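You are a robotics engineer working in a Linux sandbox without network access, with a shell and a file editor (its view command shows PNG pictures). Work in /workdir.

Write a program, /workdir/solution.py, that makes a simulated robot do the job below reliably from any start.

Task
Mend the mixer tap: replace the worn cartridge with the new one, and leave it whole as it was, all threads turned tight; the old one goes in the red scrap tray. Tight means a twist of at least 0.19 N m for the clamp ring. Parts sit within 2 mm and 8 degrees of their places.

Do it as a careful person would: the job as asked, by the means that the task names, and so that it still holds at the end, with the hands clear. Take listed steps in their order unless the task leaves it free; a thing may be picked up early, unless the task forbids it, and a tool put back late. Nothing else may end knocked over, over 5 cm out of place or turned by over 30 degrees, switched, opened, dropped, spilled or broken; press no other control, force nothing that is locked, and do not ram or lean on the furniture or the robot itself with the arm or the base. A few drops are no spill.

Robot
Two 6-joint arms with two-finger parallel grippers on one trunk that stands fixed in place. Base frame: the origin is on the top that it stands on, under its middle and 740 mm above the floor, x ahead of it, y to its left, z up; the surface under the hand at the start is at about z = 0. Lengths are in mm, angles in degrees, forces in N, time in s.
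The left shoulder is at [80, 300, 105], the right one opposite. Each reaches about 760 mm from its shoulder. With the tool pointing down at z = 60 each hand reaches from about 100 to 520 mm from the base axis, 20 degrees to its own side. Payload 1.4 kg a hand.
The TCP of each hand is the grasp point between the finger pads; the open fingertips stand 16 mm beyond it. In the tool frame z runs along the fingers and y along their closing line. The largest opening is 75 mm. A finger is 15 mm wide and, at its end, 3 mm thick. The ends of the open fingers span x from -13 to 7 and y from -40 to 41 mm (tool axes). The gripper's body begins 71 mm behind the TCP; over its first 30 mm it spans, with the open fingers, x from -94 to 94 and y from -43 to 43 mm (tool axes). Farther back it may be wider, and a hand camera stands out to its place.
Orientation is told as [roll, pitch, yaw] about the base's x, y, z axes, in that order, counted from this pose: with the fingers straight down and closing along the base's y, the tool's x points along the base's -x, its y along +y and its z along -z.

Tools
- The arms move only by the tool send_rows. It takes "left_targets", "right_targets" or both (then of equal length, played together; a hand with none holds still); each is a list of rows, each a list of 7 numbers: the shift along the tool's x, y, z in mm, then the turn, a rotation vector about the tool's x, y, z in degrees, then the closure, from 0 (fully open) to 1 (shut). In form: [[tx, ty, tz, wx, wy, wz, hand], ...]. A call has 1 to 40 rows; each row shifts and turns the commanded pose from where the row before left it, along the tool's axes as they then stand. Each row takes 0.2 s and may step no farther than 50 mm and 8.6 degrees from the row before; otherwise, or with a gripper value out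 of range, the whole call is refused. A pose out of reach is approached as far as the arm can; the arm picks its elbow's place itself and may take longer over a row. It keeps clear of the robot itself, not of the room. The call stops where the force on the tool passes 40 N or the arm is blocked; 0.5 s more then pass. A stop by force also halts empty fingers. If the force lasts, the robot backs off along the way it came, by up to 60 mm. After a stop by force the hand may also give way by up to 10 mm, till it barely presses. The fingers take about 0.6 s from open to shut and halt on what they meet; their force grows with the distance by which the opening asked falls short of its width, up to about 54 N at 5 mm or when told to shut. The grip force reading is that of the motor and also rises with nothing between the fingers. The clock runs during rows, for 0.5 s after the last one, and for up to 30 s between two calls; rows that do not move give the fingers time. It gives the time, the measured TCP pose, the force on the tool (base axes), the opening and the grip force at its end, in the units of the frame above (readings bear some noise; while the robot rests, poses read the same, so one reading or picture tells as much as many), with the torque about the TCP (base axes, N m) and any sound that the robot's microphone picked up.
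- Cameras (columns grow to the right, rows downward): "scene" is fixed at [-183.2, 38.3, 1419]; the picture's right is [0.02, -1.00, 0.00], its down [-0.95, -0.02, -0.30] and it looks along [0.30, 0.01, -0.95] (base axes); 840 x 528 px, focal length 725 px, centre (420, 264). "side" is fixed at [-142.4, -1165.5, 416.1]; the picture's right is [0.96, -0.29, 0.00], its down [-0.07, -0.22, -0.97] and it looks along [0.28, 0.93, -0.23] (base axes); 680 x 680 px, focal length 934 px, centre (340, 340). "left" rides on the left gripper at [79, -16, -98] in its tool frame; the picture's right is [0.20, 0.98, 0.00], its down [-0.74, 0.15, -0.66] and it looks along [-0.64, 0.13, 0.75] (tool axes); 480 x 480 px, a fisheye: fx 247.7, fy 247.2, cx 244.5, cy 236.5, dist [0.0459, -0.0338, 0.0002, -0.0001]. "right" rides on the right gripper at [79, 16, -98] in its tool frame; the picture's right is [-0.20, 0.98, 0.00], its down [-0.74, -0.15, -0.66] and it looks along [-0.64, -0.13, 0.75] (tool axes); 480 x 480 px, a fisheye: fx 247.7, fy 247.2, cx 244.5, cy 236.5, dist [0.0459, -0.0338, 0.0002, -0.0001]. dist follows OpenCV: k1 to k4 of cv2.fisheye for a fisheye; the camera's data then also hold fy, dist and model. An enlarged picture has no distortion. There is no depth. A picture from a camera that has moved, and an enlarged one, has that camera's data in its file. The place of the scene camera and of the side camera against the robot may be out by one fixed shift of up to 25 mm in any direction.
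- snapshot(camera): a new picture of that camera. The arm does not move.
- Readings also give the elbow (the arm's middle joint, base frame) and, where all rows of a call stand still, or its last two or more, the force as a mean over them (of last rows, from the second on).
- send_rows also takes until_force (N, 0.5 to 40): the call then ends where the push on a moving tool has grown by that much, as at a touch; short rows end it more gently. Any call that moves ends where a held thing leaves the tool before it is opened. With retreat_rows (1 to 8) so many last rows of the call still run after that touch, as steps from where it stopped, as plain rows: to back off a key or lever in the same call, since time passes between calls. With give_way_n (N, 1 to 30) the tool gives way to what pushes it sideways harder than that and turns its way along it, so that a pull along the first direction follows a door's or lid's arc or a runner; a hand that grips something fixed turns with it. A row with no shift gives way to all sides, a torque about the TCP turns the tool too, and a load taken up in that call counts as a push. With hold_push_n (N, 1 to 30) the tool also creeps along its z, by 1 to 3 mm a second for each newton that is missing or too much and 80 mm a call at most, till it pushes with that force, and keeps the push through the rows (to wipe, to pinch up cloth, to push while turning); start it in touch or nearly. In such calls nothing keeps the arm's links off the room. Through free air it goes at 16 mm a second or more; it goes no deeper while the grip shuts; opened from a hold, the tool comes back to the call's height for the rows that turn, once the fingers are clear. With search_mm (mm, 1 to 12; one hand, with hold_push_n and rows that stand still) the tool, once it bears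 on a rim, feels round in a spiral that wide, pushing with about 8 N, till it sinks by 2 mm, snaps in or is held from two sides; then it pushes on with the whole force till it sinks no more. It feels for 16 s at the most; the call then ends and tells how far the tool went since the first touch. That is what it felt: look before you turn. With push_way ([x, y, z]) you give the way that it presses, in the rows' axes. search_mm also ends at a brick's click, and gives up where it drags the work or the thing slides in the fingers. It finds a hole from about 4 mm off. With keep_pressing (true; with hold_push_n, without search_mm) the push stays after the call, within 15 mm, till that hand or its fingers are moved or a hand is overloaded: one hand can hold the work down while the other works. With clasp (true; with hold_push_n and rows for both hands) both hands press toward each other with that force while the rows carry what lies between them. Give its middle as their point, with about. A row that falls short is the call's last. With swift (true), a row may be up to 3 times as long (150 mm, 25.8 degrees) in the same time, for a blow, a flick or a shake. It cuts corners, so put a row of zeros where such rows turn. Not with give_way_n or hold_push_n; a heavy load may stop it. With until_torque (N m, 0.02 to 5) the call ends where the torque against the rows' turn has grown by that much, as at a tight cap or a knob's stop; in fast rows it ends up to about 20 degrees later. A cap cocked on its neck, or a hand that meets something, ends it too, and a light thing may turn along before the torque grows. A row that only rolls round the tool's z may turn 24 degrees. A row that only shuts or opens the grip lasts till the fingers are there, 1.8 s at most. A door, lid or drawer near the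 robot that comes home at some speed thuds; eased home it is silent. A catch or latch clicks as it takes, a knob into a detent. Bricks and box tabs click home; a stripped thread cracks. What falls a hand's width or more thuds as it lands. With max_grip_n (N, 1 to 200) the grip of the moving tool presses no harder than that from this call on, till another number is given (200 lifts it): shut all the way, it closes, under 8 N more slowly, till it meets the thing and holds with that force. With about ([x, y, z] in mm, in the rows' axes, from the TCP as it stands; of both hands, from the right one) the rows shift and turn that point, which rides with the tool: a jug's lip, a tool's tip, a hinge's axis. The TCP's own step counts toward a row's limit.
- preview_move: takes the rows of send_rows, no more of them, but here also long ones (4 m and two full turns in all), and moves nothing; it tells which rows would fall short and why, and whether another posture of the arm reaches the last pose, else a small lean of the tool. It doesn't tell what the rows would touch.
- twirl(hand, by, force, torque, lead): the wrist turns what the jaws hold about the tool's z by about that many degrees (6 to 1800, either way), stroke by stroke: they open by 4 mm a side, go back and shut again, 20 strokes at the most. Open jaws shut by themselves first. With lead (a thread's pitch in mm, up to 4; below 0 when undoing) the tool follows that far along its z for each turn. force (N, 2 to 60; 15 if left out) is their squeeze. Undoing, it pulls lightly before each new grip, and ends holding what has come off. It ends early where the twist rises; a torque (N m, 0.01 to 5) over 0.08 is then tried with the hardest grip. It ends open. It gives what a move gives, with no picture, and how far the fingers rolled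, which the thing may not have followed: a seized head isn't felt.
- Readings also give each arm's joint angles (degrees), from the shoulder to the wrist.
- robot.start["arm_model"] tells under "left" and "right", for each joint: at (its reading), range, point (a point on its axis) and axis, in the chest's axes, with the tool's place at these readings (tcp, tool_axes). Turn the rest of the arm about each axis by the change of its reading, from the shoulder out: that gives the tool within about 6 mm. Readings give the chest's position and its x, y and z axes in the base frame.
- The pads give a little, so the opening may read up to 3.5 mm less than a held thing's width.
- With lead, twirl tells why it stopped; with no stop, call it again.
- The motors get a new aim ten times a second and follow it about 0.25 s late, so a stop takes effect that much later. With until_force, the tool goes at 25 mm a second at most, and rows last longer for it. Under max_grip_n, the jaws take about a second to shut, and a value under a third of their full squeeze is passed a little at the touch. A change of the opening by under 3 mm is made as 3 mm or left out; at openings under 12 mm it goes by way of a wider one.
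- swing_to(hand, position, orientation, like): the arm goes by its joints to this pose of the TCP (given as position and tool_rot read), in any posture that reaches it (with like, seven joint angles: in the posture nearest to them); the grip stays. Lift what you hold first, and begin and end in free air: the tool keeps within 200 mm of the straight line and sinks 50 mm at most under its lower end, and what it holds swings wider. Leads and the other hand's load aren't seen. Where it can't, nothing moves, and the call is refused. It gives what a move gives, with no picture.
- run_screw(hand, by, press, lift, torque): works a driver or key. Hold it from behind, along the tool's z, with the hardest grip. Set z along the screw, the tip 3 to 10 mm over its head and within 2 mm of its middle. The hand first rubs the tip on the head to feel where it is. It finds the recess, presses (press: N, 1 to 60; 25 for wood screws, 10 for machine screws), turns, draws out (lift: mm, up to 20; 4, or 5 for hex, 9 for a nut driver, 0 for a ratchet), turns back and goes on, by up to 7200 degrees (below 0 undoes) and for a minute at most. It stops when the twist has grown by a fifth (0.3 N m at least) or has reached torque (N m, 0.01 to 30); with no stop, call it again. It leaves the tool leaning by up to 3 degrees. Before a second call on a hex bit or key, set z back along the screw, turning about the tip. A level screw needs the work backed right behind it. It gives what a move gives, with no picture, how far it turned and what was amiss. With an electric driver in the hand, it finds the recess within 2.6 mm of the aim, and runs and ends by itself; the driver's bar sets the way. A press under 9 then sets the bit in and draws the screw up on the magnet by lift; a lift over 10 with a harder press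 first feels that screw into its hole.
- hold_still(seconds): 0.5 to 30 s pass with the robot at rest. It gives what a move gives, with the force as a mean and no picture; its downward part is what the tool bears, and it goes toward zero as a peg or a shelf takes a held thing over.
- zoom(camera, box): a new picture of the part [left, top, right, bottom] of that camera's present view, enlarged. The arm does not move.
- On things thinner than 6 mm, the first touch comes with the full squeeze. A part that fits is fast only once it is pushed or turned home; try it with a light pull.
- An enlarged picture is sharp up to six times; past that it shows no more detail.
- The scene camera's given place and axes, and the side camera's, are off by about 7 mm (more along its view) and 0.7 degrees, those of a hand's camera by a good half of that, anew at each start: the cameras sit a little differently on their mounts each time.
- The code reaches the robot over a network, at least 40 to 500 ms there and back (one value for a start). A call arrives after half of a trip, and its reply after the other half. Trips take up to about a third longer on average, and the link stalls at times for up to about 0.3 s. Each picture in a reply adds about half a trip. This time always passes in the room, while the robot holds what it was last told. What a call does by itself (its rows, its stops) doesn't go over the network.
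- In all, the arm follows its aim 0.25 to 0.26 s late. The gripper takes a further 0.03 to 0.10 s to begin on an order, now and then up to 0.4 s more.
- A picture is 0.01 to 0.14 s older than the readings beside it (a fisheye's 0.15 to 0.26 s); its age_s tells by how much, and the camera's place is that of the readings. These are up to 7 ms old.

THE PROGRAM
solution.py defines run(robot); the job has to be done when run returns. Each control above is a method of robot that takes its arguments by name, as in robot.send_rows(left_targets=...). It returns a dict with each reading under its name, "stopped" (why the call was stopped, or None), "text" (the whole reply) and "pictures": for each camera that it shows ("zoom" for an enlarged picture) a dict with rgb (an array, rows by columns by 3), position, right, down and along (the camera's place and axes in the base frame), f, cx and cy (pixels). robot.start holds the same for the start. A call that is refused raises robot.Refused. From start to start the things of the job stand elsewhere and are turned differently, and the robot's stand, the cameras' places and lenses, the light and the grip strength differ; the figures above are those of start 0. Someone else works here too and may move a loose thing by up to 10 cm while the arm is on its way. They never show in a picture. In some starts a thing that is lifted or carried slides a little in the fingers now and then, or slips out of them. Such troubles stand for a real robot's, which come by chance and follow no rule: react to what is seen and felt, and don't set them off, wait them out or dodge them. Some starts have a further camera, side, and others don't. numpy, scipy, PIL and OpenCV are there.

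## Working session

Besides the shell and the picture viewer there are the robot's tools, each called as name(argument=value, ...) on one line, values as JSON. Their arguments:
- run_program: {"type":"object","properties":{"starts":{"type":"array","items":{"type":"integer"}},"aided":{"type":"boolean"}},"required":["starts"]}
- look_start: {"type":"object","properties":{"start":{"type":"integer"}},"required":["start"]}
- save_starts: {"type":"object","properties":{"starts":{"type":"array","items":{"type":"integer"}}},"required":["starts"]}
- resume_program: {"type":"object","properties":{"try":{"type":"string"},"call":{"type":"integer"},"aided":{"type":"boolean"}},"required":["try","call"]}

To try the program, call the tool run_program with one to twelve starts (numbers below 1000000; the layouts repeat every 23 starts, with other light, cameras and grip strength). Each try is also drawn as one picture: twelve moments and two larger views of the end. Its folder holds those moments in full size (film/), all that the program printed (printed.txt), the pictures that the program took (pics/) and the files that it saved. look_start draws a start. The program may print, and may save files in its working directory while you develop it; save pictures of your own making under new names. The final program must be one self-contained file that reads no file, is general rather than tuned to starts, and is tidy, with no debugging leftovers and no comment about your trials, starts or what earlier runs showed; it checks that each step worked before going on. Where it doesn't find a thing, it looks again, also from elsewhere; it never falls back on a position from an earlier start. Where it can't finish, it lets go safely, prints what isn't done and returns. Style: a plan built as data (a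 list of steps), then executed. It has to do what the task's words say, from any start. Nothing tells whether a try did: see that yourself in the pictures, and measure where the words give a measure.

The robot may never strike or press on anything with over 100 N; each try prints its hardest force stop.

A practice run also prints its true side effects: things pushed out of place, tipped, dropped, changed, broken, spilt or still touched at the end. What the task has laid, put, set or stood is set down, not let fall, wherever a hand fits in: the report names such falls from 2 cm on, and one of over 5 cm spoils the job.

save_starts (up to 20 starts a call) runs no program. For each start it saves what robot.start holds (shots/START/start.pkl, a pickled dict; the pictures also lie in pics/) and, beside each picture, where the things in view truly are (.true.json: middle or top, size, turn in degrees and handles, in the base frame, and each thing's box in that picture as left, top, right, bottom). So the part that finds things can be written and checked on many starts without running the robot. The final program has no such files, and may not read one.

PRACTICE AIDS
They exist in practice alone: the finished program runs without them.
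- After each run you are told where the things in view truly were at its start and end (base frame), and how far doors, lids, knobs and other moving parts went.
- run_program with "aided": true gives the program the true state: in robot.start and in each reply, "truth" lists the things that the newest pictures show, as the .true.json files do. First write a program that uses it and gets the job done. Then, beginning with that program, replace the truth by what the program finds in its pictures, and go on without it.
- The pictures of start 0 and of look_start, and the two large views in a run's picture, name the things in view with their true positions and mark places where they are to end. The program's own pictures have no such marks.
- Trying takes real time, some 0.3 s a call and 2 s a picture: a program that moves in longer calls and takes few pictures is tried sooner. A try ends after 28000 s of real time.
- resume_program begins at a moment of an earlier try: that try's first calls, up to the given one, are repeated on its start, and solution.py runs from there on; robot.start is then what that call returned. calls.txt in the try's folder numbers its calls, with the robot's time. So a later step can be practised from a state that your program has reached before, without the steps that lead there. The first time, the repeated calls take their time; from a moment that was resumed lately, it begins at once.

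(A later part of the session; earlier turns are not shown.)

run_program(starts=[472,473,474,475,476,477,478,479,480,481,482,488])

```text
start 472: the program ran to its end; ended at 849 s after 512 calls; force stops 0; side effects: none; picture: runs/051_start472/film.png
truly, at the start (base frame, mm): mixer tap body middle [250.0, -122.0, 58.0], turned -76.0 degrees; new cartridge middle [266.0, -271.0, 38.0], turned 100.0 degrees; dome cover middle [276.0, -116.0, 113.0], turned -76.0 degrees; tap lever middle [250.0, -122.0, 146.0], turned -76.0 degrees; scrap top [347.0, -364.0, 12.0], turned -93.0 degrees; red scrap tray middle [347.0, -364.0, 22.0], turned -93.0 degrees; mixer tap board middle [317.0, -167.0, 12.0], turned -93.0 degrees; mixer tap leaflet middle [657.0, 262.0, 133.0], turned -91.0 degrees; green t-shirt middle [361.0, -602.0, 32.0], its own corners (two of the hem, then the upper outer ends) [[365.0, -681.0, 1.0], [357.0, -609.0, 1.0], [459.0, -553.0, 1.0], [284.0, -657.0, 1.0]], the middle of its top edge [383.0, -518.0, 5.0], 20% lying open; red tape gun middle [308.0, -357.0, -263.0], turned 178.0 degrees; water purifier board middle [310.0, -30.0, -168.0], turned -90.0 degrees; cotton buds box middle [205.0, 228.0, -276.0], turned 90.0 degrees
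truly, at the end (base frame, mm): mixer tap body middle [250.0, -122.0, 58.0], turned -76.0 degrees; new cartridge middle [277.0, -116.0, 116.0], turned 104.0 degrees; dome cover middle [277.0, -116.0, 113.0], turned -76.0 degrees; tap lever middle [251.0, -122.0, 146.0], turned -76.0 degrees; worn cartridge middle [349.0, -364.0, 42.0], turned -107.0 degrees; scrap top [348.0, -364.0, 12.0], turned -93.0 degrees; mixer tap leaflet middle [657.0, 262.0, 133.0], turned -91.0 degrees; green t-shirt middle [361.0, -602.0, 32.0], its own corners (two of the hem, then the upper outer ends) [[365.0, -681.0, 1.0], [357.0, -609.0, 1.0], [459.0, -553.0, 1.0], [284.0, -657.0, 1.0]], the middle of its top edge [383.0, -518.0, 5.0], 20% lying open; cotton buds box middle [205.0, 228.0, -276.0], turned 90.0 degrees; water purifier board middle [310.0, -30.0, -168.0], turned -90.0 degrees
truly, parts that move: brown carton left top flap turns from 90 (shut) to 0 (open) degrees: 0 at the start, 0 to 0 on the way, 0 at the end; brown carton front top flap turns from 90 (shut) to 0 (open) degrees: 0 at the start, 0 to 0 on the way, 0 at the end; brown carton back top flap turns from 90 (shut) to 0 (open) degrees: 0 at the start, 0 to 0 on the way, 0 at the end; brown carton right top flap turns from 90 (shut) to 0 (open) degrees: -0 at the start, -0 to -0 on the way, -0 at the end
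The tap is mended and the worn cartridge is in the scrap tray.

start 473: the program ran to its end; ended at 980 s after 545 calls; force stops 0; side effects: none; picture: runs/051_start473/film.png
truly, at the start (base frame, mm): mixer tap body middle [350.0, -232.0, 58.0], turned -105.0 degrees; new cartridge middle [200.0, -441.0, 38.0], turned 103.0 degrees; dome cover middle [377.0, -239.0, 113.0], turned -105.0 degrees; tap lever middle [350.0, -232.0, 146.0], turned -105.0 degrees; scrap top [377.0, -436.0, 12.0], turned -87.0 degrees; mixer tap board middle [328.0, -243.0, 12.0], turned -87.0 degrees; red scrap tray middle [377.0, -436.0, 22.0], turned -87.0 degrees; mixer tap leaflet middle [634.0, 168.0, 133.0], turned -88.0 degrees; green t-shirt middle [361.0, -702.0, 32.0], its own corners (two of the hem, then the upper outer ends) [[365.0, -781.0, 1.0], [357.0, -709.0, 1.0], [459.0, -653.0, 1.0], [284.0, -757.0, 1.0]], the middle of its top edge [383.0, -618.0, 5.0], 20% lying open
truly, at the end (base frame, mm): mixer tap body middle [351.0, -233.0, 58.0], turned -104.0 degrees; new cartridge middle [378.0, -240.0, 116.0], turned 76.0 degrees; dome cover middle [378.0, -240.0, 113.0], turned -106.0 degrees; tap lever middle [351.0, -233.0, 146.0], turned -104.0 degrees; worn cartridge middle [380.0, -440.0, 42.0], turned -118.0 degrees; scrap top [378.0, -437.0, 12.0], turned -87.0 degrees; mixer tap leaflet middle [634.0, 168.0, 133.0], turned -88.0 degrees; green t-shirt middle [361.0, -702.0, 32.0], its own corners (two of the hem, then the upper outer ends) [[365.0, -781.0, 1.0], [357.0, -709.0, 1.0], [459.0, -653.0, 1.0], [284.0, -757.0, 1.0]], the middle of its top edge [383.0, -618.0, 5.0], 20% lying open; red scrap tray middle [378.0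, -437.0, 22.0], turned -87.0 degrees
The tap is mended and the worn cartridge is in the scrap tray.

start 474: the program ran to its end; ended at 936 s after 509 calls; force stops 0; side effects: none; picture: runs/051_start474/film.png
truly, at the start (base frame, mm): mixer tap body middle [280.0, -112.0, 58.0], turned -121.0 degrees; new cartridge middle [377.0, -257.0, 38.0], turned -74.0 degrees; dome cover middle [303.0, -126.0, 113.0], turned -121.0 degrees; tap lever middle [280.0, -112.0, 146.0], turned -121.0 degrees; scrap top [261.0, -417.0, 12.0], turned 14.0 degrees; mixer tap board middle [333.0, -196.0, 12.0], turned -89.0 degrees; red scrap tray middle [261.0, -417.0, 22.0], turned 14.0 degrees; mixer tap leaflet middle [636.0, 165.0, 133.0], turned -90.0 degrees; green t-shirt middle [361.0, -702.0, 32.0], its own corners (two of the hem, then the upper outer ends) [[365.0, -781.0, 1.0], [357.0, -709.0, 1.0], [459.0, -653.0, 1.0], [284.0, -757.0, 1.0]], the middle of its top edge [383.0, -618.0, 5.0], 20% lying open
truly, at the end (base frame, mm): mixer tap body middle [282.0, -116.0, 58.0], turned -119.0 degrees; new cartridge middle [306.0, -129.0, 116.0], turned 61.0 degrees; dome cover middle [306.0, -129.0, 113.0], turned -118.0 degrees; tap lever middle [282.0, -116.0, 146.0], turned -118.0 degrees; worn cartridge middle [265.0, -421.0, 42.0], turned 149.0 degrees; scrap top [262.0, -417.0, 12.0], turned 14.0 degrees; mixer tap leaflet middle [636.0, 165.0, 133.0], turned -90.0 degrees; red scrap tray middle [262.0, -417.0, 22.0], turned 14.0 degrees; green t-shirt middle [361.0, -702.0, 32.0], its own corners (two of the hem, then the upper outer ends) [[365.0, -781.0, 1.0], [357.0, -709.0, 1.0], [459.0, -653.0, 1.0], [284.0, -757.0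, 1.0]], the middle of its top edge [383.0, -618.0, 5.0], 20% lying open
The tap is mended and the worn cartridge is in the scrap tray.

start 475: the program ran to its end; ended at 1097 s after 520 calls; force stops 0; side effects: none; picture: runs/051_start475/film.png
truly, at the start (base frame, mm): mixer tap body middle [325.0, -110.0, 58.0], turned -73.0 degrees; new cartridge middle [263.0, -264.0, 38.0], turned 3.0 degrees; dome cover middle [351.0, -102.0, 113.0], turned -73.0 degrees; tap lever middle [325.0, -110.0, 146.0], turned -73.0 degrees; scrap top [362.0, -323.0, 12.0], turned -93.0 degrees; red scrap tray middle [362.0, -323.0, 22.0], turned -93.0 degrees; mixer tap board middle [332.0, -127.0, 12.0], turned -93.0 degrees; mixer tap leaflet middle [630.0, 213.0, 133.0], turned -94.0 degrees; green t-shirt middle [361.0, -652.0, 32.0], its own corners (two of the hem, then the upper outer ends) [[365.0, -731.0, 1.0], [357.0, -659.0, 1.0], [459.0, -603.0, 1.0], [284.0, -707.0, 1.0]], the middle of its top edge [383.0, -568.0, 5.0], 20% lying open
truly, at the end (base frame, mm): mixer tap body middle [326.0, -110.0, 58.0], turned -73.0 degrees; new cartridge middle [352.0, -102.0, 116.0], turned -74.0 degrees; dome cover middle [352.0, -102.0, 113.0], turned -74.0 degrees; tap lever middle [326.0, -110.0, 146.0], turned -74.0 degrees; worn cartridge middle [366.0, -325.0, 42.0], turned -93.0 degrees; scrap top [364.0, -323.0, 12.0], turned -93.0 degrees; mixer tap leaflet middle [630.0, 213.0, 133.0], turned -94.0 degrees; green t-shirt middle [361.0, -652.0, 32.0], its own corners (two of the hem, then the upper outer ends) [[365.0, -731.0, 1.0], [357.0, -659.0, 1.0], [459.0, -603.0, 1.0], [284.0, -707.0, 1.0]], the middle of its top edge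 [383.0, -568.0, 5.0], 20% lying open; mixer tap board middle [332.0, -127.0, 12.0], turned -93.0 degrees
truly, parts that move: fold-out airer turns from 0 (shut) to 90 (open) degrees: 0 at the start, 0 to 0 on the way, 0 at the end
The tap is mended and the worn cartridge is in the scrap tray.

start 476: the program ran to its end; ended at 932 s after 527 calls; force stops 0; side effects: none; picture: runs/051_start476/film.png
truly, at the start (base frame, mm): mixer tap body middle [302.0, -81.0, 58.0], turned -21.0 degrees; new cartridge middle [435.0, -189.0, 38.0], turned -18.0 degrees; dome cover middle [312.0, -55.0, 113.0], turned -21.0 degrees; tap lever middle [302.0, -81.0, 146.0], turned -21.0 degrees; scrap top [299.0, -318.0, 10.0], turned 40.0 degrees; mixer tap leaflet middle [354.0, 364.0, 133.0], turned -46.0 degrees; red scrap tray middle [298.0, -319.0, 19.0], turned 40.0 degrees; mixer tap board middle [373.0, -138.0, 12.0], turned -48.0 degrees; filter housing middle [195.0, 184.0, -110.0], turned -45.0 degrees; filter housing middle [124.0, 255.0, -110.0], turned -45.0 degrees; resin cartridge middle [585.0, -200.0, -142.0], turned -45.0 degrees; water purifier board middle [311.0, -85.0, -168.0], turned -45.0 degrees; filter base middle [351.0, -45.0, -141.0], turned -45.0 degrees; green t-shirt middle [751.0, -453.0, 32.0], its own corners (two of the hem, then the upper outer ends) [[811.0, -506.0, 1.0], [754.0, -461.0, 1.0], [786.0, -349.0, 1.0], [736.0, -547.0, 1.0]], the middle of its top edge [708.0, -378.0, 5.0], 20% lying open; talc tin middle [191.0, 177.0, -273.0], turned 135.0 degrees; foot balm tin middle [120.0, 247.0, -277.0], turned 135.0 degrees
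truly, at the end (base frame, mm): mixer tap body middle [305.0, -82.0, 58.0], turned -20.0 degrees; new cartridge middle [315.0, -56.0, 116.0], turned -19.0 degrees; dome cover middle [314.0, -56.0, 113.0], turned 10.0 degrees; tap lever middle [305.0, -82.0, 146.0], turned -19.0 degrees; worn cartridge middle [302.0, -320.0, 40.0], turned -96.0 degrees; scrap top [298.0, -319.0, 9.0], turned 40.0 degrees; mixer tap leaflet middle [354.0, 364.0, 133.0], turned -46.0 degrees; filter housing middle [195.0, 184.0, -110.0], turned -45.0 degrees; filter housing middle [124.0, 255.0, -110.0], turned -45.0 degrees; mixer tap board middle [374.0, -138.0, 12.0], turned -48.0 degrees; filter base middle [351.0, -45.0, -141.0], turned -45.0 degrees; talc tin middle [191.0, 177.0, -273.0], turned 135.0 degrees; foot balm tin middle [120.0, 247.0, -277.0], turned 135.0 degrees
truly, parts that move: brown carton back bottom flap turns from 90 (shut) to 0 (open) degrees: 0 at the start, 0 to 0 on the way, 0 at the end; brown carton front bottom flap turns from 90 (shut) to 0 (open) degrees: 0 at the start, 0 to 0 on the way, 0 at the end
The tap is mended and the worn cartridge is in the scrap tray.

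start 477: the program ran to its end; ended at 981 s after 528 calls; force stops 0; side effects: none; picture: runs/051_start477/film.png
truly, at the start (base frame, mm): mixer tap body middle [292.0, -89.0, 58.0], turned -84.0 degrees; new cartridge middle [200.0, -349.0, 38.0], turned -113.0 degrees; dome cover middle [319.0, -86.0, 113.0], turned -84.0 degrees; tap lever middle [292.0, -89.0, 146.0], turned -84.0 degrees; scrap top [331.0, -373.0, 12.0], turned -90.0 degrees; red scrap tray middle [331.0, -373.0, 22.0], turned -90.0 degrees; mixer tap board middle [292.0, -177.0, 12.0], turned -90.0 degrees; mixer tap leaflet middle [619.0, 157.0, 133.0], turned -92.0 degrees; green t-shirt middle [361.0, -702.0, 32.0], its own corners (two of the hem, then the upper outer ends) [[365.0, -781.0, 1.0], [357.0, -709.0, 1.0], [459.0, -653.0, 1.0], [284.0, -757.0, 1.0]], the middle of its top edge [383.0, -618.0, 5.0], 20% lying open
truly, at the end (base frame, mm): mixer tap body middle [293.0, -89.0, 58.0], turned -84.0 degrees; new cartridge middle [321.0, -86.0, 116.0], turned -84.0 degrees; dome cover middle [321.0, -86.0, 113.0], turned -84.0 degrees; tap lever middle [293.0, -89.0, 146.0], turned -84.0 degrees; worn cartridge middle [333.0, -373.0, 42.0], turned -105.0 degrees; scrap top [331.0, -373.0, 12.0], turned -90.0 degrees; mixer tap leaflet middle [619.0, 157.0, 133.0], turned -92.0 degrees; green t-shirt middle [361.0, -702.0, 32.0], its own corners (two of the hem, then the upper outer ends) [[365.0, -781.0, 1.0], [357.0, -709.0, 1.0], [459.0, -653.0, 1.0], [284.0, -757.0, 1.0]], the middle of its top edge [383.0, -618.0, 5.0], 20% lying open; red scrap tray middle [331.0, -373.0, 22.0], turned -90.0 degrees
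The tap is mended and the worn cartridge is in the scrap tray.

start 478: the program ran to its end; ended at 906 s after 497 calls; force stops 0; side effects: none; picture: runs/051_start478/film.png
truly, at the start (base frame, mm): mixer tap body middle [247.0, -138.0, 58.0], turned -88.0 degrees; new cartridge middle [364.0, -263.0, 38.0], turned -110.0 degrees; dome cover middle [275.0, -137.0, 113.0], turned -88.0 degrees; tap lever middle [247.0, -138.0, 146.0], turned -88.0 degrees; scrap top [204.0, -432.0, 12.0], turned 158.0 degrees; mixer tap board middle [311.0, -210.0, 12.0], turned -91.0 degrees; red scrap tray middle [204.0, -432.0, 22.0], turned 158.0 degrees; mixer tap leaflet middle [651.0, 217.0, 133.0], turned -90.0 degrees; green t-shirt middle [361.0, -652.0, 32.0], its own corners (two of the hem, then the upper outer ends) [[365.0, -731.0, 1.0], [357.0, -659.0, 1.0], [459.0, -603.0, 1.0], [284.0, -707.0, 1.0]], the middle of its top edge [383.0, -568.0, 5.0], 20% lying open
truly, at the end (base frame, mm): mixer tap body middle [249.0, -138.0, 58.0], turned -88.0 degrees; new cartridge middle [277.0, -137.0, 116.0], turned -88.0 degrees; dome cover middle [276.0, -137.0, 113.0], turned -93.0 degrees; tap lever middle [249.0, -138.0, 146.0], turned -88.0 degrees; worn cartridge middle [207.0, -437.0, 42.0], turned -142.0 degrees; scrap top [206.0, -433.0, 12.0], turned 158.0 degrees; mixer tap leaflet middle [651.0, 217.0, 133.0], turned -90.0 degrees; red scrap tray middle [206.0, -433.0, 22.0], turned 158.0 degrees; green t-shirt middle [361.0, -652.0, 32.0], its own corners (two of the hem, then the upper outer ends) [[365.0, -731.0, 1.0], [357.0, -659.0, 1.0], [459.0, -603.0, 1.0], [284.0, -707.0, 1.0]], the middle of its top edge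 [383.0, -568.0, 5.0], 20% lying open
The tap is mended and the worn cartridge is in the scrap tray.

start 479: the program ran to its end; ended at 1198 s after 583 calls; force stops 0; side effects: none; picture: runs/051_start479/film.png
truly, at the start (base frame, mm): mixer tap body middle [324.0, -114.0, 58.0], turned -68.0 degrees; new cartridge middle [115.0, -155.0, 30.0], turned 33.0 degrees; dome cover middle [350.0, -104.0, 113.0], turned -68.0 degrees; tap lever middle [325.0, -114.0, 146.0], turned -68.0 degrees; scrap top [370.0, -315.0, 12.0], turned -90.0 degrees; red scrap tray middle [370.0, -315.0, 22.0], turned -90.0 degrees; mixer tap board middle [330.0, -120.0, 12.0], turned -90.0 degrees; mixer tap leaflet middle [625.0, 253.0, 133.0], turned -89.0 degrees; green t-shirt middle [361.0, -602.0, 32.0], its own corners (two of the hem, then the upper outer ends) [[365.0, -681.0, 1.0], [357.0, -609.0, 1.0], [459.0, -553.0, 1.0], [284.0, -657.0, 1.0]], the middle of its top edge [383.0, -518.0, 5.0], 20% lying open
truly, at the end (base frame, mm): mixer tap body middle [326.0, -114.0, 58.0], turned -68.0 degrees; new cartridge middle [351.0, -104.0, 116.0], turned 113.0 degrees; dome cover middle [351.0, -104.0, 113.0], turned -68.0 degrees; tap lever middle [326.0, -114.0, 146.0], turned -67.0 degrees; worn cartridge middle [374.0, -315.0, 42.0], turned -90.0 degrees; scrap top [371.0, -315.0, 12.0], turned -90.0 degrees; mixer tap leaflet middle [625.0, 253.0, 133.0], turned -89.0 degrees; green t-shirt middle [361.0, -602.0, 32.0], its own corners (two of the hem, then the upper outer ends) [[365.0, -681.0, 1.0], [357.0, -609.0, 1.0], [459.0, -553.0, 1.0], [284.0, -657.0, 1.0]], the middle of its top edge [383.0, -518.0, 5.0], 20% lying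 open; mixer tap board middle [330.0, -120.0, 12.0], turned -90.0 degrees
The tap is mended and the worn cartridge is in the scrap tray.

start 480: the program ran to its end; ended at 969 s after 497 calls; force stops 0; side effects: none; picture: runs/051_start480/film.png
truly, at the start (base frame, mm): mixer tap body middle [245.0, -172.0, 58.0], turned -114.0 degrees; new cartridge middle [178.0, -388.0, 38.0], turned -162.0 degrees; dome cover middle [270.0, -183.0, 113.0], turned -114.0 degrees; tap lever middle [245.0, -172.0, 146.0], turned -114.0 degrees; scrap top [331.0, -406.0, 12.0], turned -98.0 degrees; mixer tap board middle [320.0, -207.0, 12.0], turned -98.0 degrees; red scrap tray middle [331.0, -406.0, 22.0], turned -98.0 degrees; mixer tap leaflet middle [635.0, 155.0, 133.0], turned -90.0 degrees; water purifier board middle [310.0, -130.0, -168.0], turned -90.0 degrees; green t-shirt middle [361.0, -702.0, 32.0], its own corners (two of the hem, then the upper outer ends) [[365.0, -781.0, 1.0], [357.0, -709.0, 1.0], [459.0, -653.0, 1.0], [284.0, -757.0, 1.0]], the middle of its top edge [383.0, -618.0, 5.0], 20% lying open
truly, at the end (base frame, mm): mixer tap body middle [246.0, -173.0, 58.0], turned -114.0 degrees; new cartridge middle [272.0, -184.0, 116.0], turned -113.0 degrees; dome cover middle [271.0, -184.0, 113.0], turned -113.0 degrees; tap lever middle [246.0, -173.0, 146.0], turned -114.0 degrees; worn cartridge middle [339.0, -413.0, 42.0], turned 157.0 degrees; scrap top [337.0, -408.0, 12.0], turned -97.0 degrees; mixer tap leaflet middle [635.0, 155.0, 133.0], turned -90.0 degrees; green t-shirt middle [361.0, -702.0, 32.0], its own corners (two of the hem, then the upper outer ends) [[365.0, -781.0, 1.0], [357.0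, -709.0, 1.0], [459.0, -653.0, 1.0], [284.0, -757.0, 1.0]], the middle of its top edge [383.0, -618.0, 5.0], 20% lying open; red scrap tray middle [337.0, -408.0, 22.0], turned -97.0 degrees
truly, parts that move: fold-out airer turns from 0 (shut) to 90 (open) degrees: 0 at the start, 0 to 0 on the way, 0 at the end
The tap is mended and the worn cartridge is in the scrap tray.

start 481: the program ran to its end; ended at 983 s after 536 calls; force stops 0; side effects: none; picture: runs/051_start481/film.png
truly, at the start (base frame, mm): mixer tap body middle [269.0, -124.0, 58.0], turned -76.0 degrees; new cartridge middle [265.0, -301.0, 38.0], turned -18.0 degrees; dome cover middle [296.0, -117.0, 113.0], turned -76.0 degrees; tap lever middle [269.0, -124.0, 146.0], turned -76.0 degrees; scrap top [362.0, -341.0, 12.0], turned -89.0 degrees; red scrap tray middle [362.0, -341.0, 22.0], turned -89.0 degrees; mixer tap board middle [319.0, -147.0, 12.0], turned -89.0 degrees; mixer tap leaflet middle [656.0, 213.0, 133.0], turned -94.0 degrees; green t-shirt middle [361.0, -652.0, 32.0], its own corners (two of the hem, then the upper outer ends) [[365.0, -731.0, 1.0], [357.0, -659.0, 1.0], [459.0, -603.0, 1.0], [284.0, -707.0, 1.0]], the middle of its top edge [383.0, -568.0, 5.0], 20% lying open
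truly, at the end (base frame, mm): mixer tap body middle [271.0, -124.0, 58.0], turned -76.0 degrees; new cartridge middle [298.0, -117.0, 116.0], turned -76.0 degrees; dome cover middle [297.0, -117.0, 113.0], turned -77.0 degrees; tap lever middle [271.0, -124.0, 146.0], turned -76.0 degrees; worn cartridge middle [368.0, -344.0, 42.0], turned -104.0 degrees; scrap top [365.0, -341.0, 12.0], turned -89.0 degrees; mixer tap leaflet middle [656.0, 213.0, 133.0], turned -94.0 degrees; green t-shirt middle [361.0, -652.0, 32.0], its own corners (two of the hem, then the upper outer ends) [[365.0, -731.0, 1.0], [357.0, -659.0, 1.0], [459.0, -603.0, 1.0], [284.0, -707.0, 1.0]], the middle of its top edge [383.0, -568.0, 5.0], 20% lying open
The tap is mended and the worn cartridge is in the scrap tray.

start 482: the program ran to its end; ended at 1024 s after 604 calls; force stops 0; side effects: none; picture: runs/051_start482/film.png
truly, at the start (base frame, mm): mixer tap body middle [280.0, -106.0, 58.0], turned -105.0 degrees; new cartridge middle [290.0, -327.0, 38.0], turned 131.0 degrees; dome cover middle [307.0, -112.0, 113.0], turned -105.0 degrees; tap lever middle [280.0, -106.0, 146.0], turned -105.0 degrees; scrap top [370.0, -346.0, 12.0], turned -89.0 degrees; red scrap tray middle [370.0, -346.0, 22.0], turned -89.0 degrees; mixer tap board middle [325.0, -152.0, 12.0], turned -89.0 degrees; mixer tap leaflet middle [638.0, 212.0, 133.0], turned -85.0 degrees; green t-shirt middle [361.0, -652.0, 32.0], its own corners (two of the hem, then the upper outer ends) [[365.0, -731.0, 1.0], [357.0, -659.0, 1.0], [459.0, -603.0, 1.0], [284.0, -707.0, 1.0]], the middle of its top edge [383.0, -568.0, 5.0], 20% lying open
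truly, at the end (base frame, mm): mixer tap body middle [283.0, -104.0, 58.0], turned -105.0 degrees; new cartridge middle [309.0, -111.0, 116.0], turned -105.0 degrees; dome cover middle [310.0, -111.0, 113.0], turned -105.0 degrees; tap lever middle [283.0, -104.0, 146.0], turned -105.0 degrees; worn cartridge middle [377.0, -348.0, 42.0], turned 166.0 degrees; scrap top [374.0, -346.0, 12.0], turned -89.0 degrees; mixer tap leaflet middle [638.0, 212.0, 133.0], turned -85.0 degrees; green t-shirt middle [361.0, -652.0, 32.0], its own corners (two of the hem, then the upper outer ends) [[365.0, -731.0, 1.0], [357.0, -659.0, 1.0], [459.0, -603.0, 1.0], [284.0, -707.0, 1.0]], the middle of its top edge [383.0, -568.0, 5.0], 20% lying open
truly, parts that move: fold-out airer turns from 0 (shut) to 90 (open) degrees: 0 at the start, 0 to 0 on the way, 0 at the end
The tap is mended and the worn cartridge is in the scrap tray.

start 488: the program ran to its end; ended at 894 s after 518 calls; force stops 0; side effects: none; picture: runs/051_start488/film.png
truly, at the start (base frame, mm): mixer tap body middle [334.0, 290.0, 58.0], turned -85.0 degrees; new cartridge middle [183.0, 144.0, 38.0], turned -45.0 degrees; dome cover middle [361.0, 292.0, 113.0], turned -85.0 degrees; tap lever middle [334.0, 290.0, 146.0], turned -85.0 degrees; scrap top [226.0, 26.0, 12.0], turned -144.0 degrees; green t-shirt middle [361.0, -302.0, 32.0], its own corners (two of the hem, then the upper outer ends) [[365.0, -381.0, 1.0], [357.0, -309.0, 1.0], [459.0, -253.0, 1.0], [284.0, -357.0, 1.0]], the middle of its top edge [383.0, -218.0, 5.0], 20% lying open; mixer tap board middle [302.0, 220.0, 12.0], turned -92.0 degrees; red scrap tray middle [226.0, 26.0, 22.0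], turned -144.0 degrees; mixer tap leaflet middle [638.0, 563.0, 133.0], turned -86.0 degrees; packing board middle [310.0, 270.0, -296.0], turned 90.0 degrees
truly, at the end (base frame, mm): mixer tap body middle [335.0, 290.0, 58.0], turned -86.0 degrees; new cartridge middle [362.0, 292.0, 116.0], turned 94.0 degrees; dome cover middle [362.0, 292.0, 113.0], turned -100.0 degrees; tap lever middle [335.0, 290.0, 146.0], turned -86.0 degrees; worn cartridge middle [227.0, 20.0, 42.0], turned -145.0 degrees; scrap top [226.0, 26.0, 12.0], turned -144.0 degrees; green t-shirt middle [361.0, -302.0, 32.0], its own corners (two of the hem, then the upper outer ends) [[365.0, -381.0, 1.0], [357.0, -309.0, 1.0], [459.0, -253.0, 1.0], [284.0, -357.0, 1.0]], the middle of its top edge [383.0, -218.0, 5.0], 20% lying open; red scrap tray middle [226.0, 26.0, 22.0], turned -144.0 degrees
truly, parts that move: fold-out airer turns from 0 (shut) to 90 (open) degrees: 0 at the start, 0 to 0 on the way, 0 at the end
The tap is mended and the worn cartridge is in the scrap tray.
```

```bash
cd /workdir && md5sum solution.py final_050.py && python3 - <<'E'
import glob,os,re,collections
for d in sorted(glob.glob('runs/05[01]_start*')):
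    L=[l.split() for l in open(d+'/calls.txt')]
    c=collections.Counter(l[3] for l in L)
    pv=[int(l[0]) for l in L if l[3]=='preview_move']
    sw=[int(l[0]) for l in L if l[3]=='swing_to']
    pics=sorted(os.listdir(d+'/pics'))
    sc=[p for p in pics if 'scene' in p and p.endswith('png')]
    print(d[-3:],len(L),'prev',pv,'\n      swing',sw,'scene',[p.split('_')[0] for p in sc])
E
ls runs/051_start482/pics | head -20; cat dev/sheet.py
```

```text
5f431c66256d273e951ef63db468e339  solution.py
5f431c66256d273e951ef63db468e339  final_050.py
460 534 prev [41, 58, 68, 88, 89, 90, 195, 205, 239, 244, 245, 246, 289, 427, 484] 
      swing [4, 64, 96, 201, 235, 422] scene ['000', '001', '030', '032', '033']
461 529 prev [46, 64, 65, 75, 95, 191, 201, 233, 238, 291, 439, 440, 486] 
      swing [4, 71, 101, 197, 229, 434] scene ['000', '001', '030']
462 519 prev [30, 47, 48, 59, 80, 181, 191, 224, 229, 273, 436, 479] 
      swing [4, 55, 86, 187, 220, 431] scene ['000', '001', '029', '030', '031', '032']
463 513 prev [42, 59, 69, 89, 191, 201, 236, 277, 426, 475] 
      swing [4, 65, 95, 197, 232, 421] scene ['000', '001', '030', '031', '032', '033']
464 524 prev [42, 58, 68, 87, 182, 193, 227, 232, 291, 431, 481] 
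      swing [4, 64, 93, 189, 223, 426] scene ['000', '001', '029', '030', '031', '032']
465 526 prev [38, 56, 66, 85, 182, 193, 227, 232, 274, 284, 291, 295, 436, 482] 
      swing [4, 62, 91, 189, 223, 431] scene ['000', '001', '029', '031', '032', '331']
466 523 prev [44, 62, 72, 91, 189, 199, 234, 239, 283, 428, 477] 
      swing [4, 68, 97, 195, 230, 423] scene ['000', '001', '029', '030', '031', '032']
467 513 prev [30, 47, 57, 77, 175, 185, 218, 223, 264, 419, 468] 
      swing [4, 53, 83, 181, 214, 414] scene ['000', '001', '029', '030', '031', '032']
468 542 prev [42, 58, 68, 89, 189, 201, 235, 240, 285, 295, 299, 306, 310, 448, 495] 
      swing [4, 64, 95, 197, 231, 443] scene ['000', '001', '029', '030', '031', '032', '346']
469 556 prev [44, 60, 70, 91, 192, 202, 235, 240, 286, 305, 309, 312, 452, 511] 
      swing [4, 66, 97, 198, 231, 302, 447] scene ['000', '001', '029', '030', '031', '032']
470 506 prev [41, 59, 69, 89, 185, 195, 228, 233, 272, 416, 467] 
      swing [4, 65, 95, 191, 224, 411] scene ['000', '001', '029', '030', '031', '032']
471 511 prev [41, 60, 70, 91, 186, 196, 230, 235, 285, 421, 468] 
      swing [4, 66, 97, 192, 226, 416] scene ['000', '001', '029', '030', '031', '032']
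472 512 prev [43, 59, 69, 89, 189, 200, 234, 283, 418, 470] 
      swing [4, 65, 95, 196, 230, 413] scene ['000', '001', '029', '030', '031', '032']
473 545 prev [41, 57, 67, 86, 207, 217, 249, 290, 442, 502] 
      swing [4, 63, 92, 178, 213, 245, 437] scene ['000', '029']
474 509 prev [33, 51, 52, 63, 84, 185, 195, 227, 233, 277, 417, 463] 
      swing [4, 59, 90, 191, 223, 412] scene ['000', '001', '029', '030', '031', '032']
475 520 prev [44, 60, 70, 89, 187, 197, 231, 236, 284, 428, 476] 
      swing [4, 66, 95, 193, 227, 423] scene ['000', '001', '030', '031', '032', '033']
476 527 prev [40, 58, 68, 87, 189, 199, 235, 240, 280, 427, 475] 
      swing [4, 64, 93, 195, 231, 422] scene ['000', '001', '029', '030', '031', '032']
477 528 prev [46, 65, 75, 97, 200, 210, 243, 248, 298, 436, 485] 
      swing [4, 71, 103, 206, 239, 431] scene ['000', '001', '029', '032']
478 497 prev [38, 56, 57, 58, 59, 60, 70, 90, 96, 189, 200, 232, 273, 405, 456] 
      swing [4, 66, 93, 196, 228, 400] scene ['000', '001', '029', '031', '032', '034', '039']
479 583 prev [38, 55, 65, 84, 187, 197, 233, 239, 240, 241, 242, 243, 244, 245, 260, 270, 311, 476, 530] 
      swing [4, 61, 90, 193, 229, 266, 457, 471] scene ['000', '001', '030', '031', '032', '033']
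480 497 prev [42, 59, 69, 89, 188, 198, 235, 240, 241, 242, 243, 244, 245, 246, 285, 420, 460] 
      swing [4, 65, 95, 194, 231, 415] scene ['000', '001', '030', '031', '032', '033']
481 536 prev [43, 60, 70, 90, 191, 197, 200, 234, 239, 279, 423, 475, 485, 492, 496] 
      swing [4, 66, 96, 194, 230, 418] scene ['000', '001', '029', '030', '031', '032', '541']
482 604 prev [40, 58, 69, 90, 188, 199, 234, 239, 285, 426, 496, 546] 
      swing [4, 65, 96, 195, 230, 421] scene ['000', '001', '029', '030', '031', '032']
488 518 prev [40, 56, 66, 87, 190, 201, 235, 240, 286, 434, 478] 
      swing [4, 62, 93, 197, 231, 429] scene ['000', '001', '029', '032']
000_left.json
000_left.png
000_right.json
000_right.png
000_scene.json
000_scene.png
000_side.json
000_side.png
001_scene.json
001_scene.png
002_zoom.json
002_zoom.png
008_zoom.json
008_zoom.png
009_right.json
009_right.png
010_right.json
010_right.png
011_zoom.json
011_zoom.png
import sys,glob,cv2,numpy as np,os
# sheet.py out cols size files...
out,cols,size=sys.argv[1],int(sys.argv[2]),int(sys.argv[3]); I=[]
for f in sys.argv[4:]:
    im=cv2.imread(f); s=size/max(im.shape[:2]); im=cv2.resize(im,None,fx=s,fy=s,interpolation=cv2.INTER_AREA if s<1 else cv2.INTER_CUBIC)
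    cv2.putText(im,os.path.basename(f)[:-4],(3,14),0,.45,(0,255,255),1); I.append(im)
H=max(i.shape[0] for i in I)
I=[np.pad(i,((0,H-i.shape[0]),(0,size-i.shape[1]),(0,0))) for i in I]
while len(I)%cols: I.append(I[0]*0)
cv2.imwrite(out,np.vstack([np.hstack(I[j:j+cols]) for j in range(0,len(I),cols)]))
```

View /workdir/runs/051_start482/film.png

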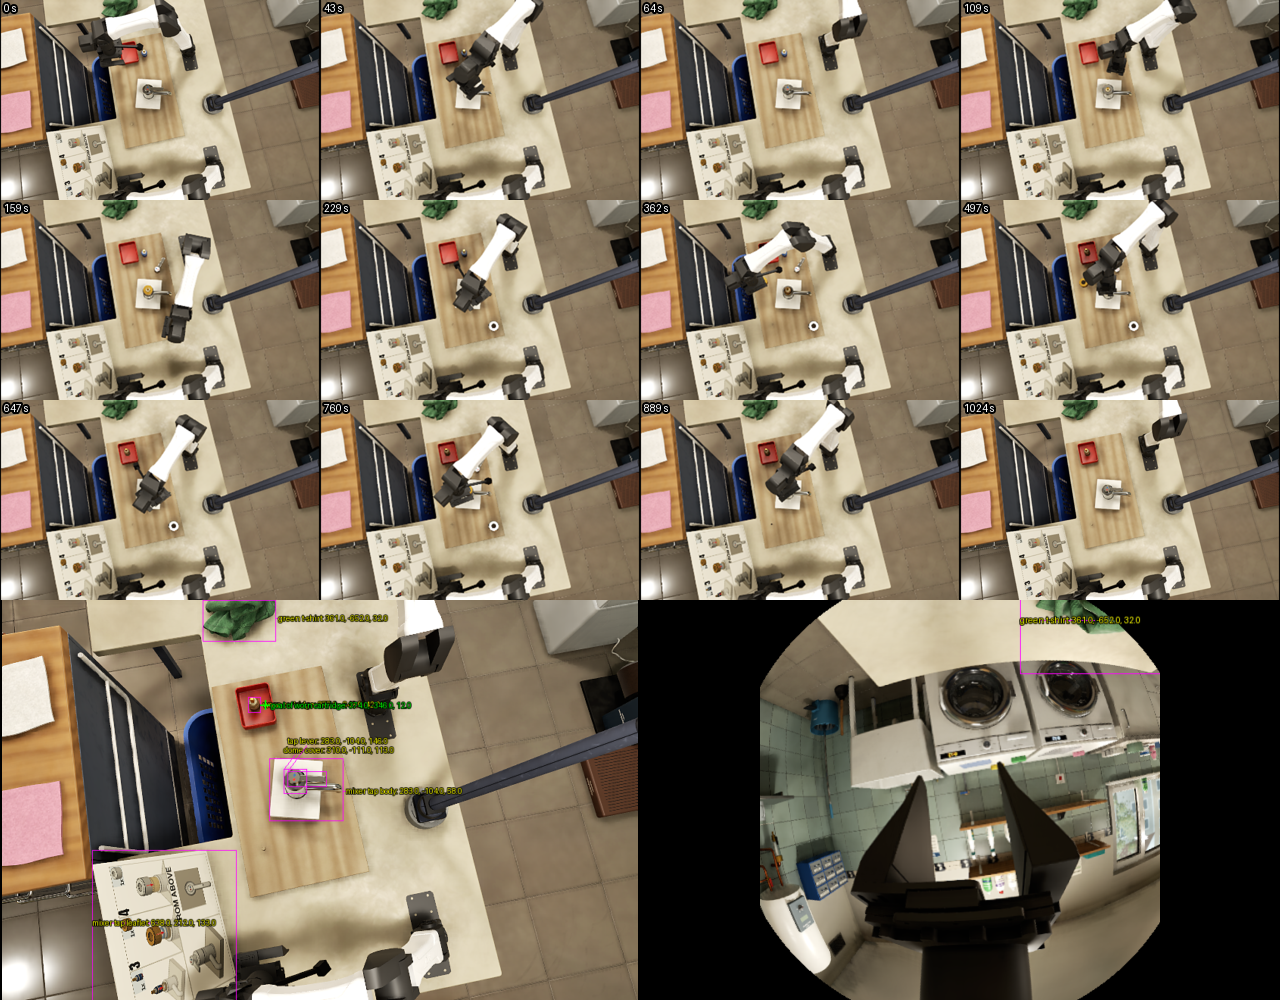

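```bash
cd /workdir && cat > dev/around.py <<'E'
import sys,os,subprocess
# around.py RUN FROM TO out [cols size] : sheet of the pictures taken between two calls
run,a,b,out=sys.argv[1],int(sys.argv[2]),int(sys.argv[3]),sys.argv[4]
cols,size=(sys.argv[5:7] or ['7','200'])
d='/workdir/runs/'+run
L=[l.split() for l in open(d+'/calls.txt')]
calls=[int(l[0]) for l in L if l[3] in('snapshot','zoom')]
pics=[p for p in sorted(os.listdir(d+'/pics')) if p.endswith('png') and not p.startswith('000')]
assert len(calls)==len(pics),(len(calls),len(pics))
sel=[(c,p) for c,p in zip(calls,pics) if a<=c<=b]
print(' '.join(f"{l[0]}{ {'send_rows':'m','snapshot':'S','zoom':'Z','preview_move':'P','swing_to':'W'}[l[3]] }" for l in L if a<=int(l[0])<=b))
os.makedirs('/tmp/ar',exist_ok=True); files=[]
for c,p in sel:
    f=f'/tmp/ar/c{c}.png'
    if os.path.lexists(f): os.remove(f)
    os.symlink(f'{d}/pics/{p}',f); files.append(f)
subprocess.run(['python3','/workdir/dev/sheet.py',out,cols,size,*files])
E
python3 dev/around.py 051_start482 440 546 v/a482.png 8 190; python3 dev/around.py 051_start479 425 476 v/a479.png 6 200; python3 dev/around.py 050_start469 284 325 v/a469.png 6 220
```

```text
440m 441S 442Z 443m 444S 445Z 446m 447S 448Z 449S 450Z 451m 452S 453Z 454m 455S 456Z 457m 458m 459m 460m 461m 462m 463m 464m 465m 466m 467m 468m 469m 470m 471S 472Z 473m 474m 475m 476m 477m 478m 479S 480Z 481m 482m 483m 484m 485m 486m 487S 488Z 489m 490m 491S 492Z 493m 494m 495m 496P 497m 498m 499S 500Z 501m 502m 503S 504Z 505m 506m 507m 508m 509m 510m 511m 512m 513m 514m 515Z 516m 517S 518Z 519S 520Z 521m 522m 523S 524Z 525m 526m 527m 528m 529m 530m 531m 532m 533m 534m 535m 536m 537m 538m 539S 540Z 541m 542m 543S 544Z 545m 546P
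425m 426m 427m 428m 429m 430m 431m 432S 433Z 434m 435m 436m 437m 438m 439m 440m 441S 442Z 443m 444m 445m 446m 447m 448m 449m 450m 451m 452m 453m 454m 455m 456m 457W 458m 459S 460Z 461m 462m 463m 464m 465m 466m 467m 468m 469m 470m 471W 472m 473S 474Z 475m 476P
284Z 285m 286P 287m 288m 289S 290Z 291m 292m 293S 294Z 295m 296m 297m 298m 299Z 300m 301m 302W 303m 304m 305P 306m 307Z 308Z 309P 310m 311Z 312P 313m 314m 315S 316Z 317m 318m 319S 320Z 321m 322m 323m 324m 325m
```

View /workdir/v/a482.png

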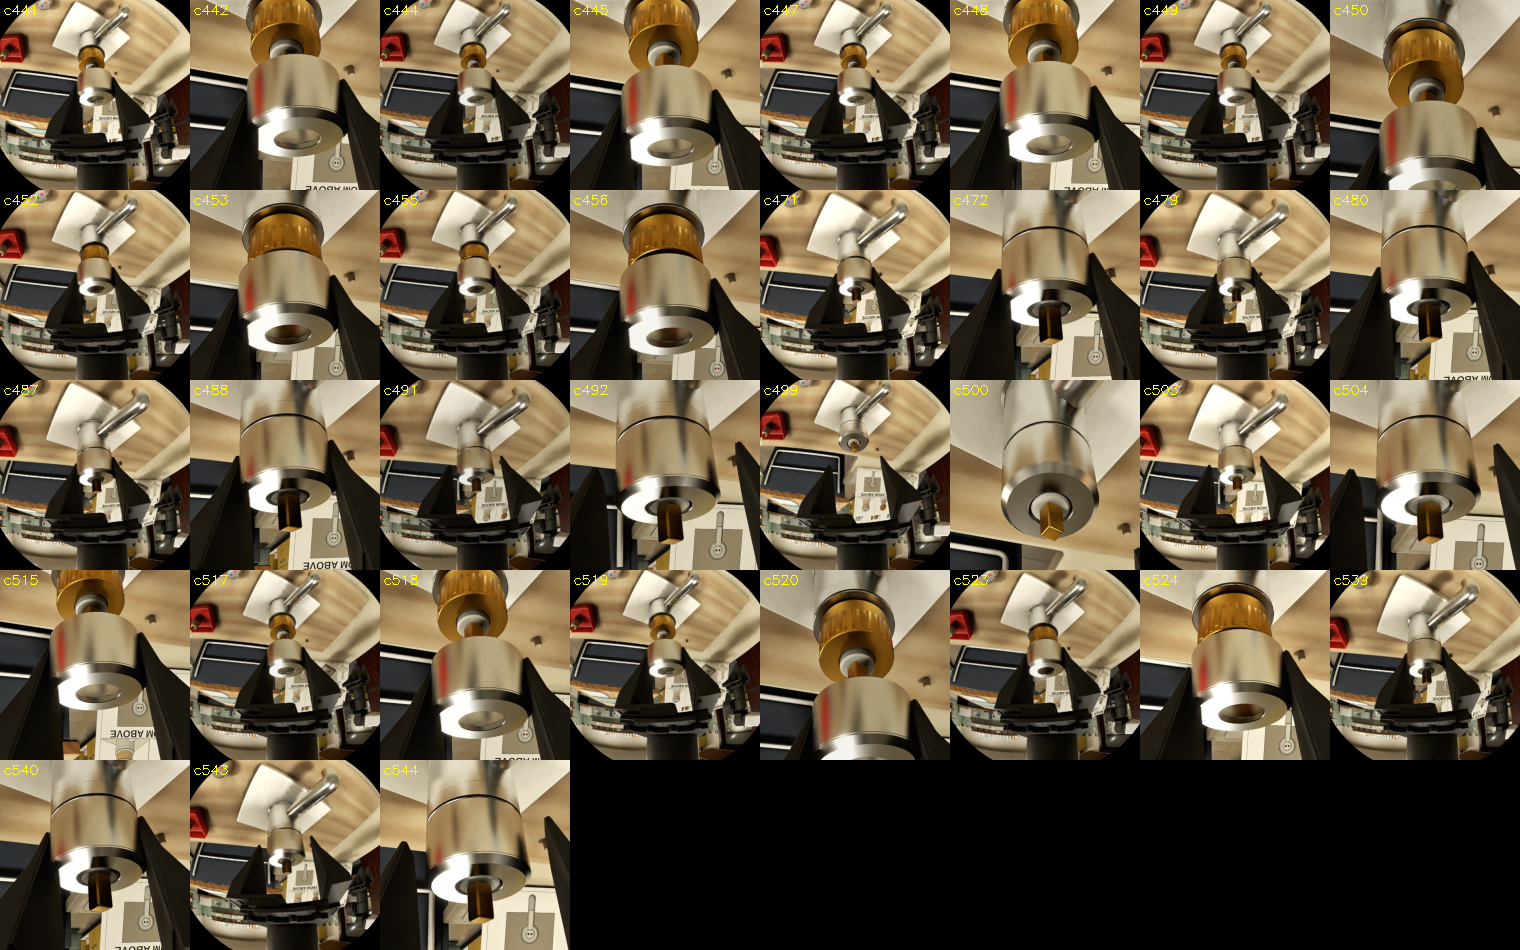

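View /workdir/v/a479.png

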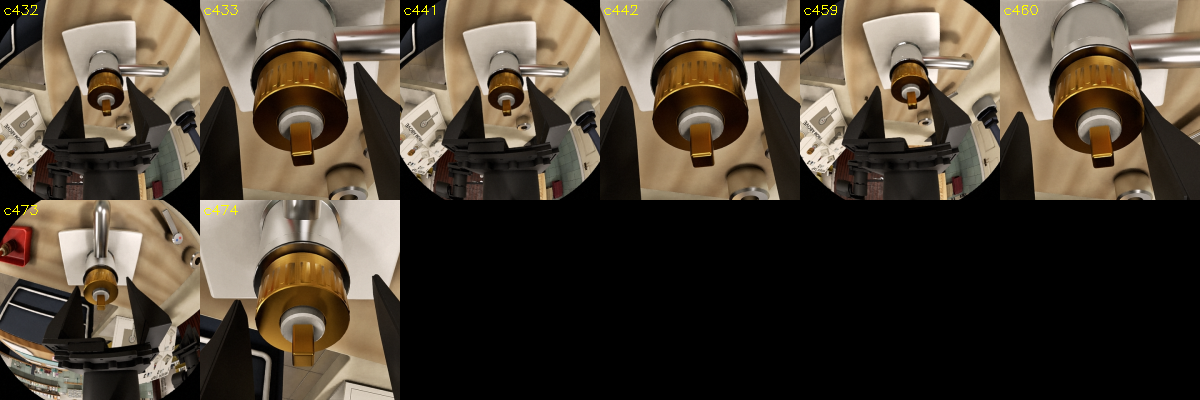

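View /workdir/v/a469.png

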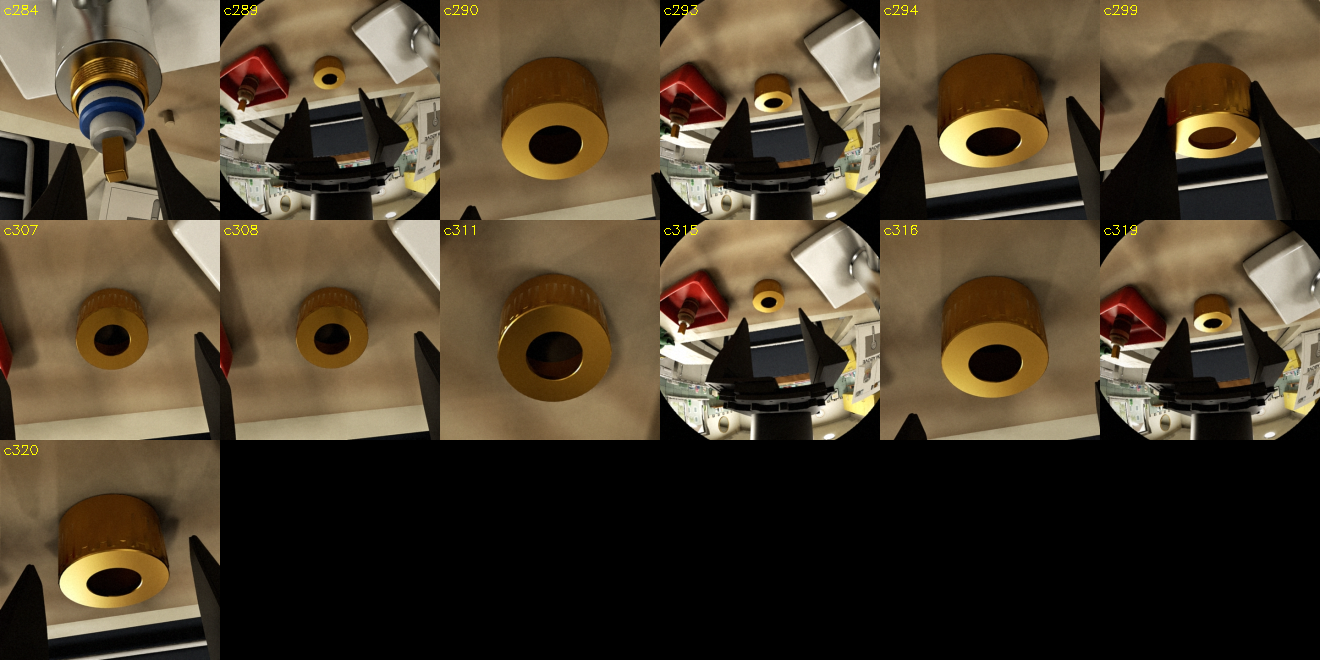

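```bash
cd /workdir && python3 dev/around.py 050_start465 274 304 v/b1.png 10 150; python3 dev/around.py 050_start468 285 318 v/b2.png 10 150; python3 dev/around.py 051_start473 165 215 v/b3.png 10 150; python3 dev/around.py 051_start478 78 104 v/b4.png 10 150; python3 dev/around.py 051_start479 246 285 v/b5.png 10 150; python3 dev/around.py 051_start481 475 505 v/b6.png 10 150; python3 dev/around.py 051_start481 186 208 v/b7.png 10 150
python3 - <<'E'
import cv2,numpy as np
def stack(names,labels,out):
    I=[]
    for n,l in zip(names,labels):
        im=cv2.imread(f'v/{n}.png'); bar=np.zeros((20,im.shape[1],3),np.uint8); cv2.putText(bar,l,(3,15),0,.55,(255,255,255),1); I+=[bar,im]
    cv2.imwrite(out,np.vstack(I))
stack(['b1','b2','b6'],['465','468','481'],'v/bA.png')
stack(['b3','b4','b5','b7'],['473','478','479','481'],'v/bB.png')
E
```

```text
274P 275m 276m 277S 278Z 279S 280Z 281m 282m 283m 284P 285m 286Z 287Z 288m 289m 290S 291P 292m 293Z 294Z 295P 296m 297m 298S 299Z 300m 301m 302S 303Z 304m
285P 286m 287m 288S 289Z 290S 291Z 292m 293m 294m 295P 296m 297Z 298Z 299P 300m 301Z 302Z 303m 304m 305S 306P 307m 308m 309Z 310P 311m 312m 313S 314Z 315m 316m 317S 318Z
165m 166m 167m 168m 169m 170S 171Z 172m 173m 174m 175m 176m 177m 178W 179m 180m 181m 182S 183Z 184S 185Z 186Z 187m 188m 189S 190Z 191m 192m 193m 194S 195Z 196m 197m 198m 199m 200m 201m 202m 203m 204m 205m 206Z 207P 208m 209Z 210m 211m 212m 213W 214m 215S
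78Z 79m 80m 81m 82m 83m 84m 85m 86m 87m 88m 89Z 90P 91m 92m 93W 94m 95m 96P 97m 98Z 99m 100m 101S 102Z 103m 104m
246m 247m 248S 249Z 250m 251m 252S 253Z 254m 255m 256m 257m 258m 259Z 260P 261m 262Z 263m 264m 265m 266W 267m 268S 269Z 270P 271m 272m 273S 274Z 275m 276m 277S 278Z 279m 280m 281m 282m 283Z 284m 285m
475P 476m 477m 478S 479Z 480S 481Z 482m 483m 484m 485P 486m 487Z 488Z 489m 490m 491S 492P 493m 494m 495Z 496P 497m 498m 499S 500Z 501m 502m 503S 504Z 505m
186m 187m 188m 189m 190Z 191P 192m 193m 194W 195m 196m 197P 198m 199Z 200P 201m 202m 203m 204S 205Z 206m 207m 208S
```

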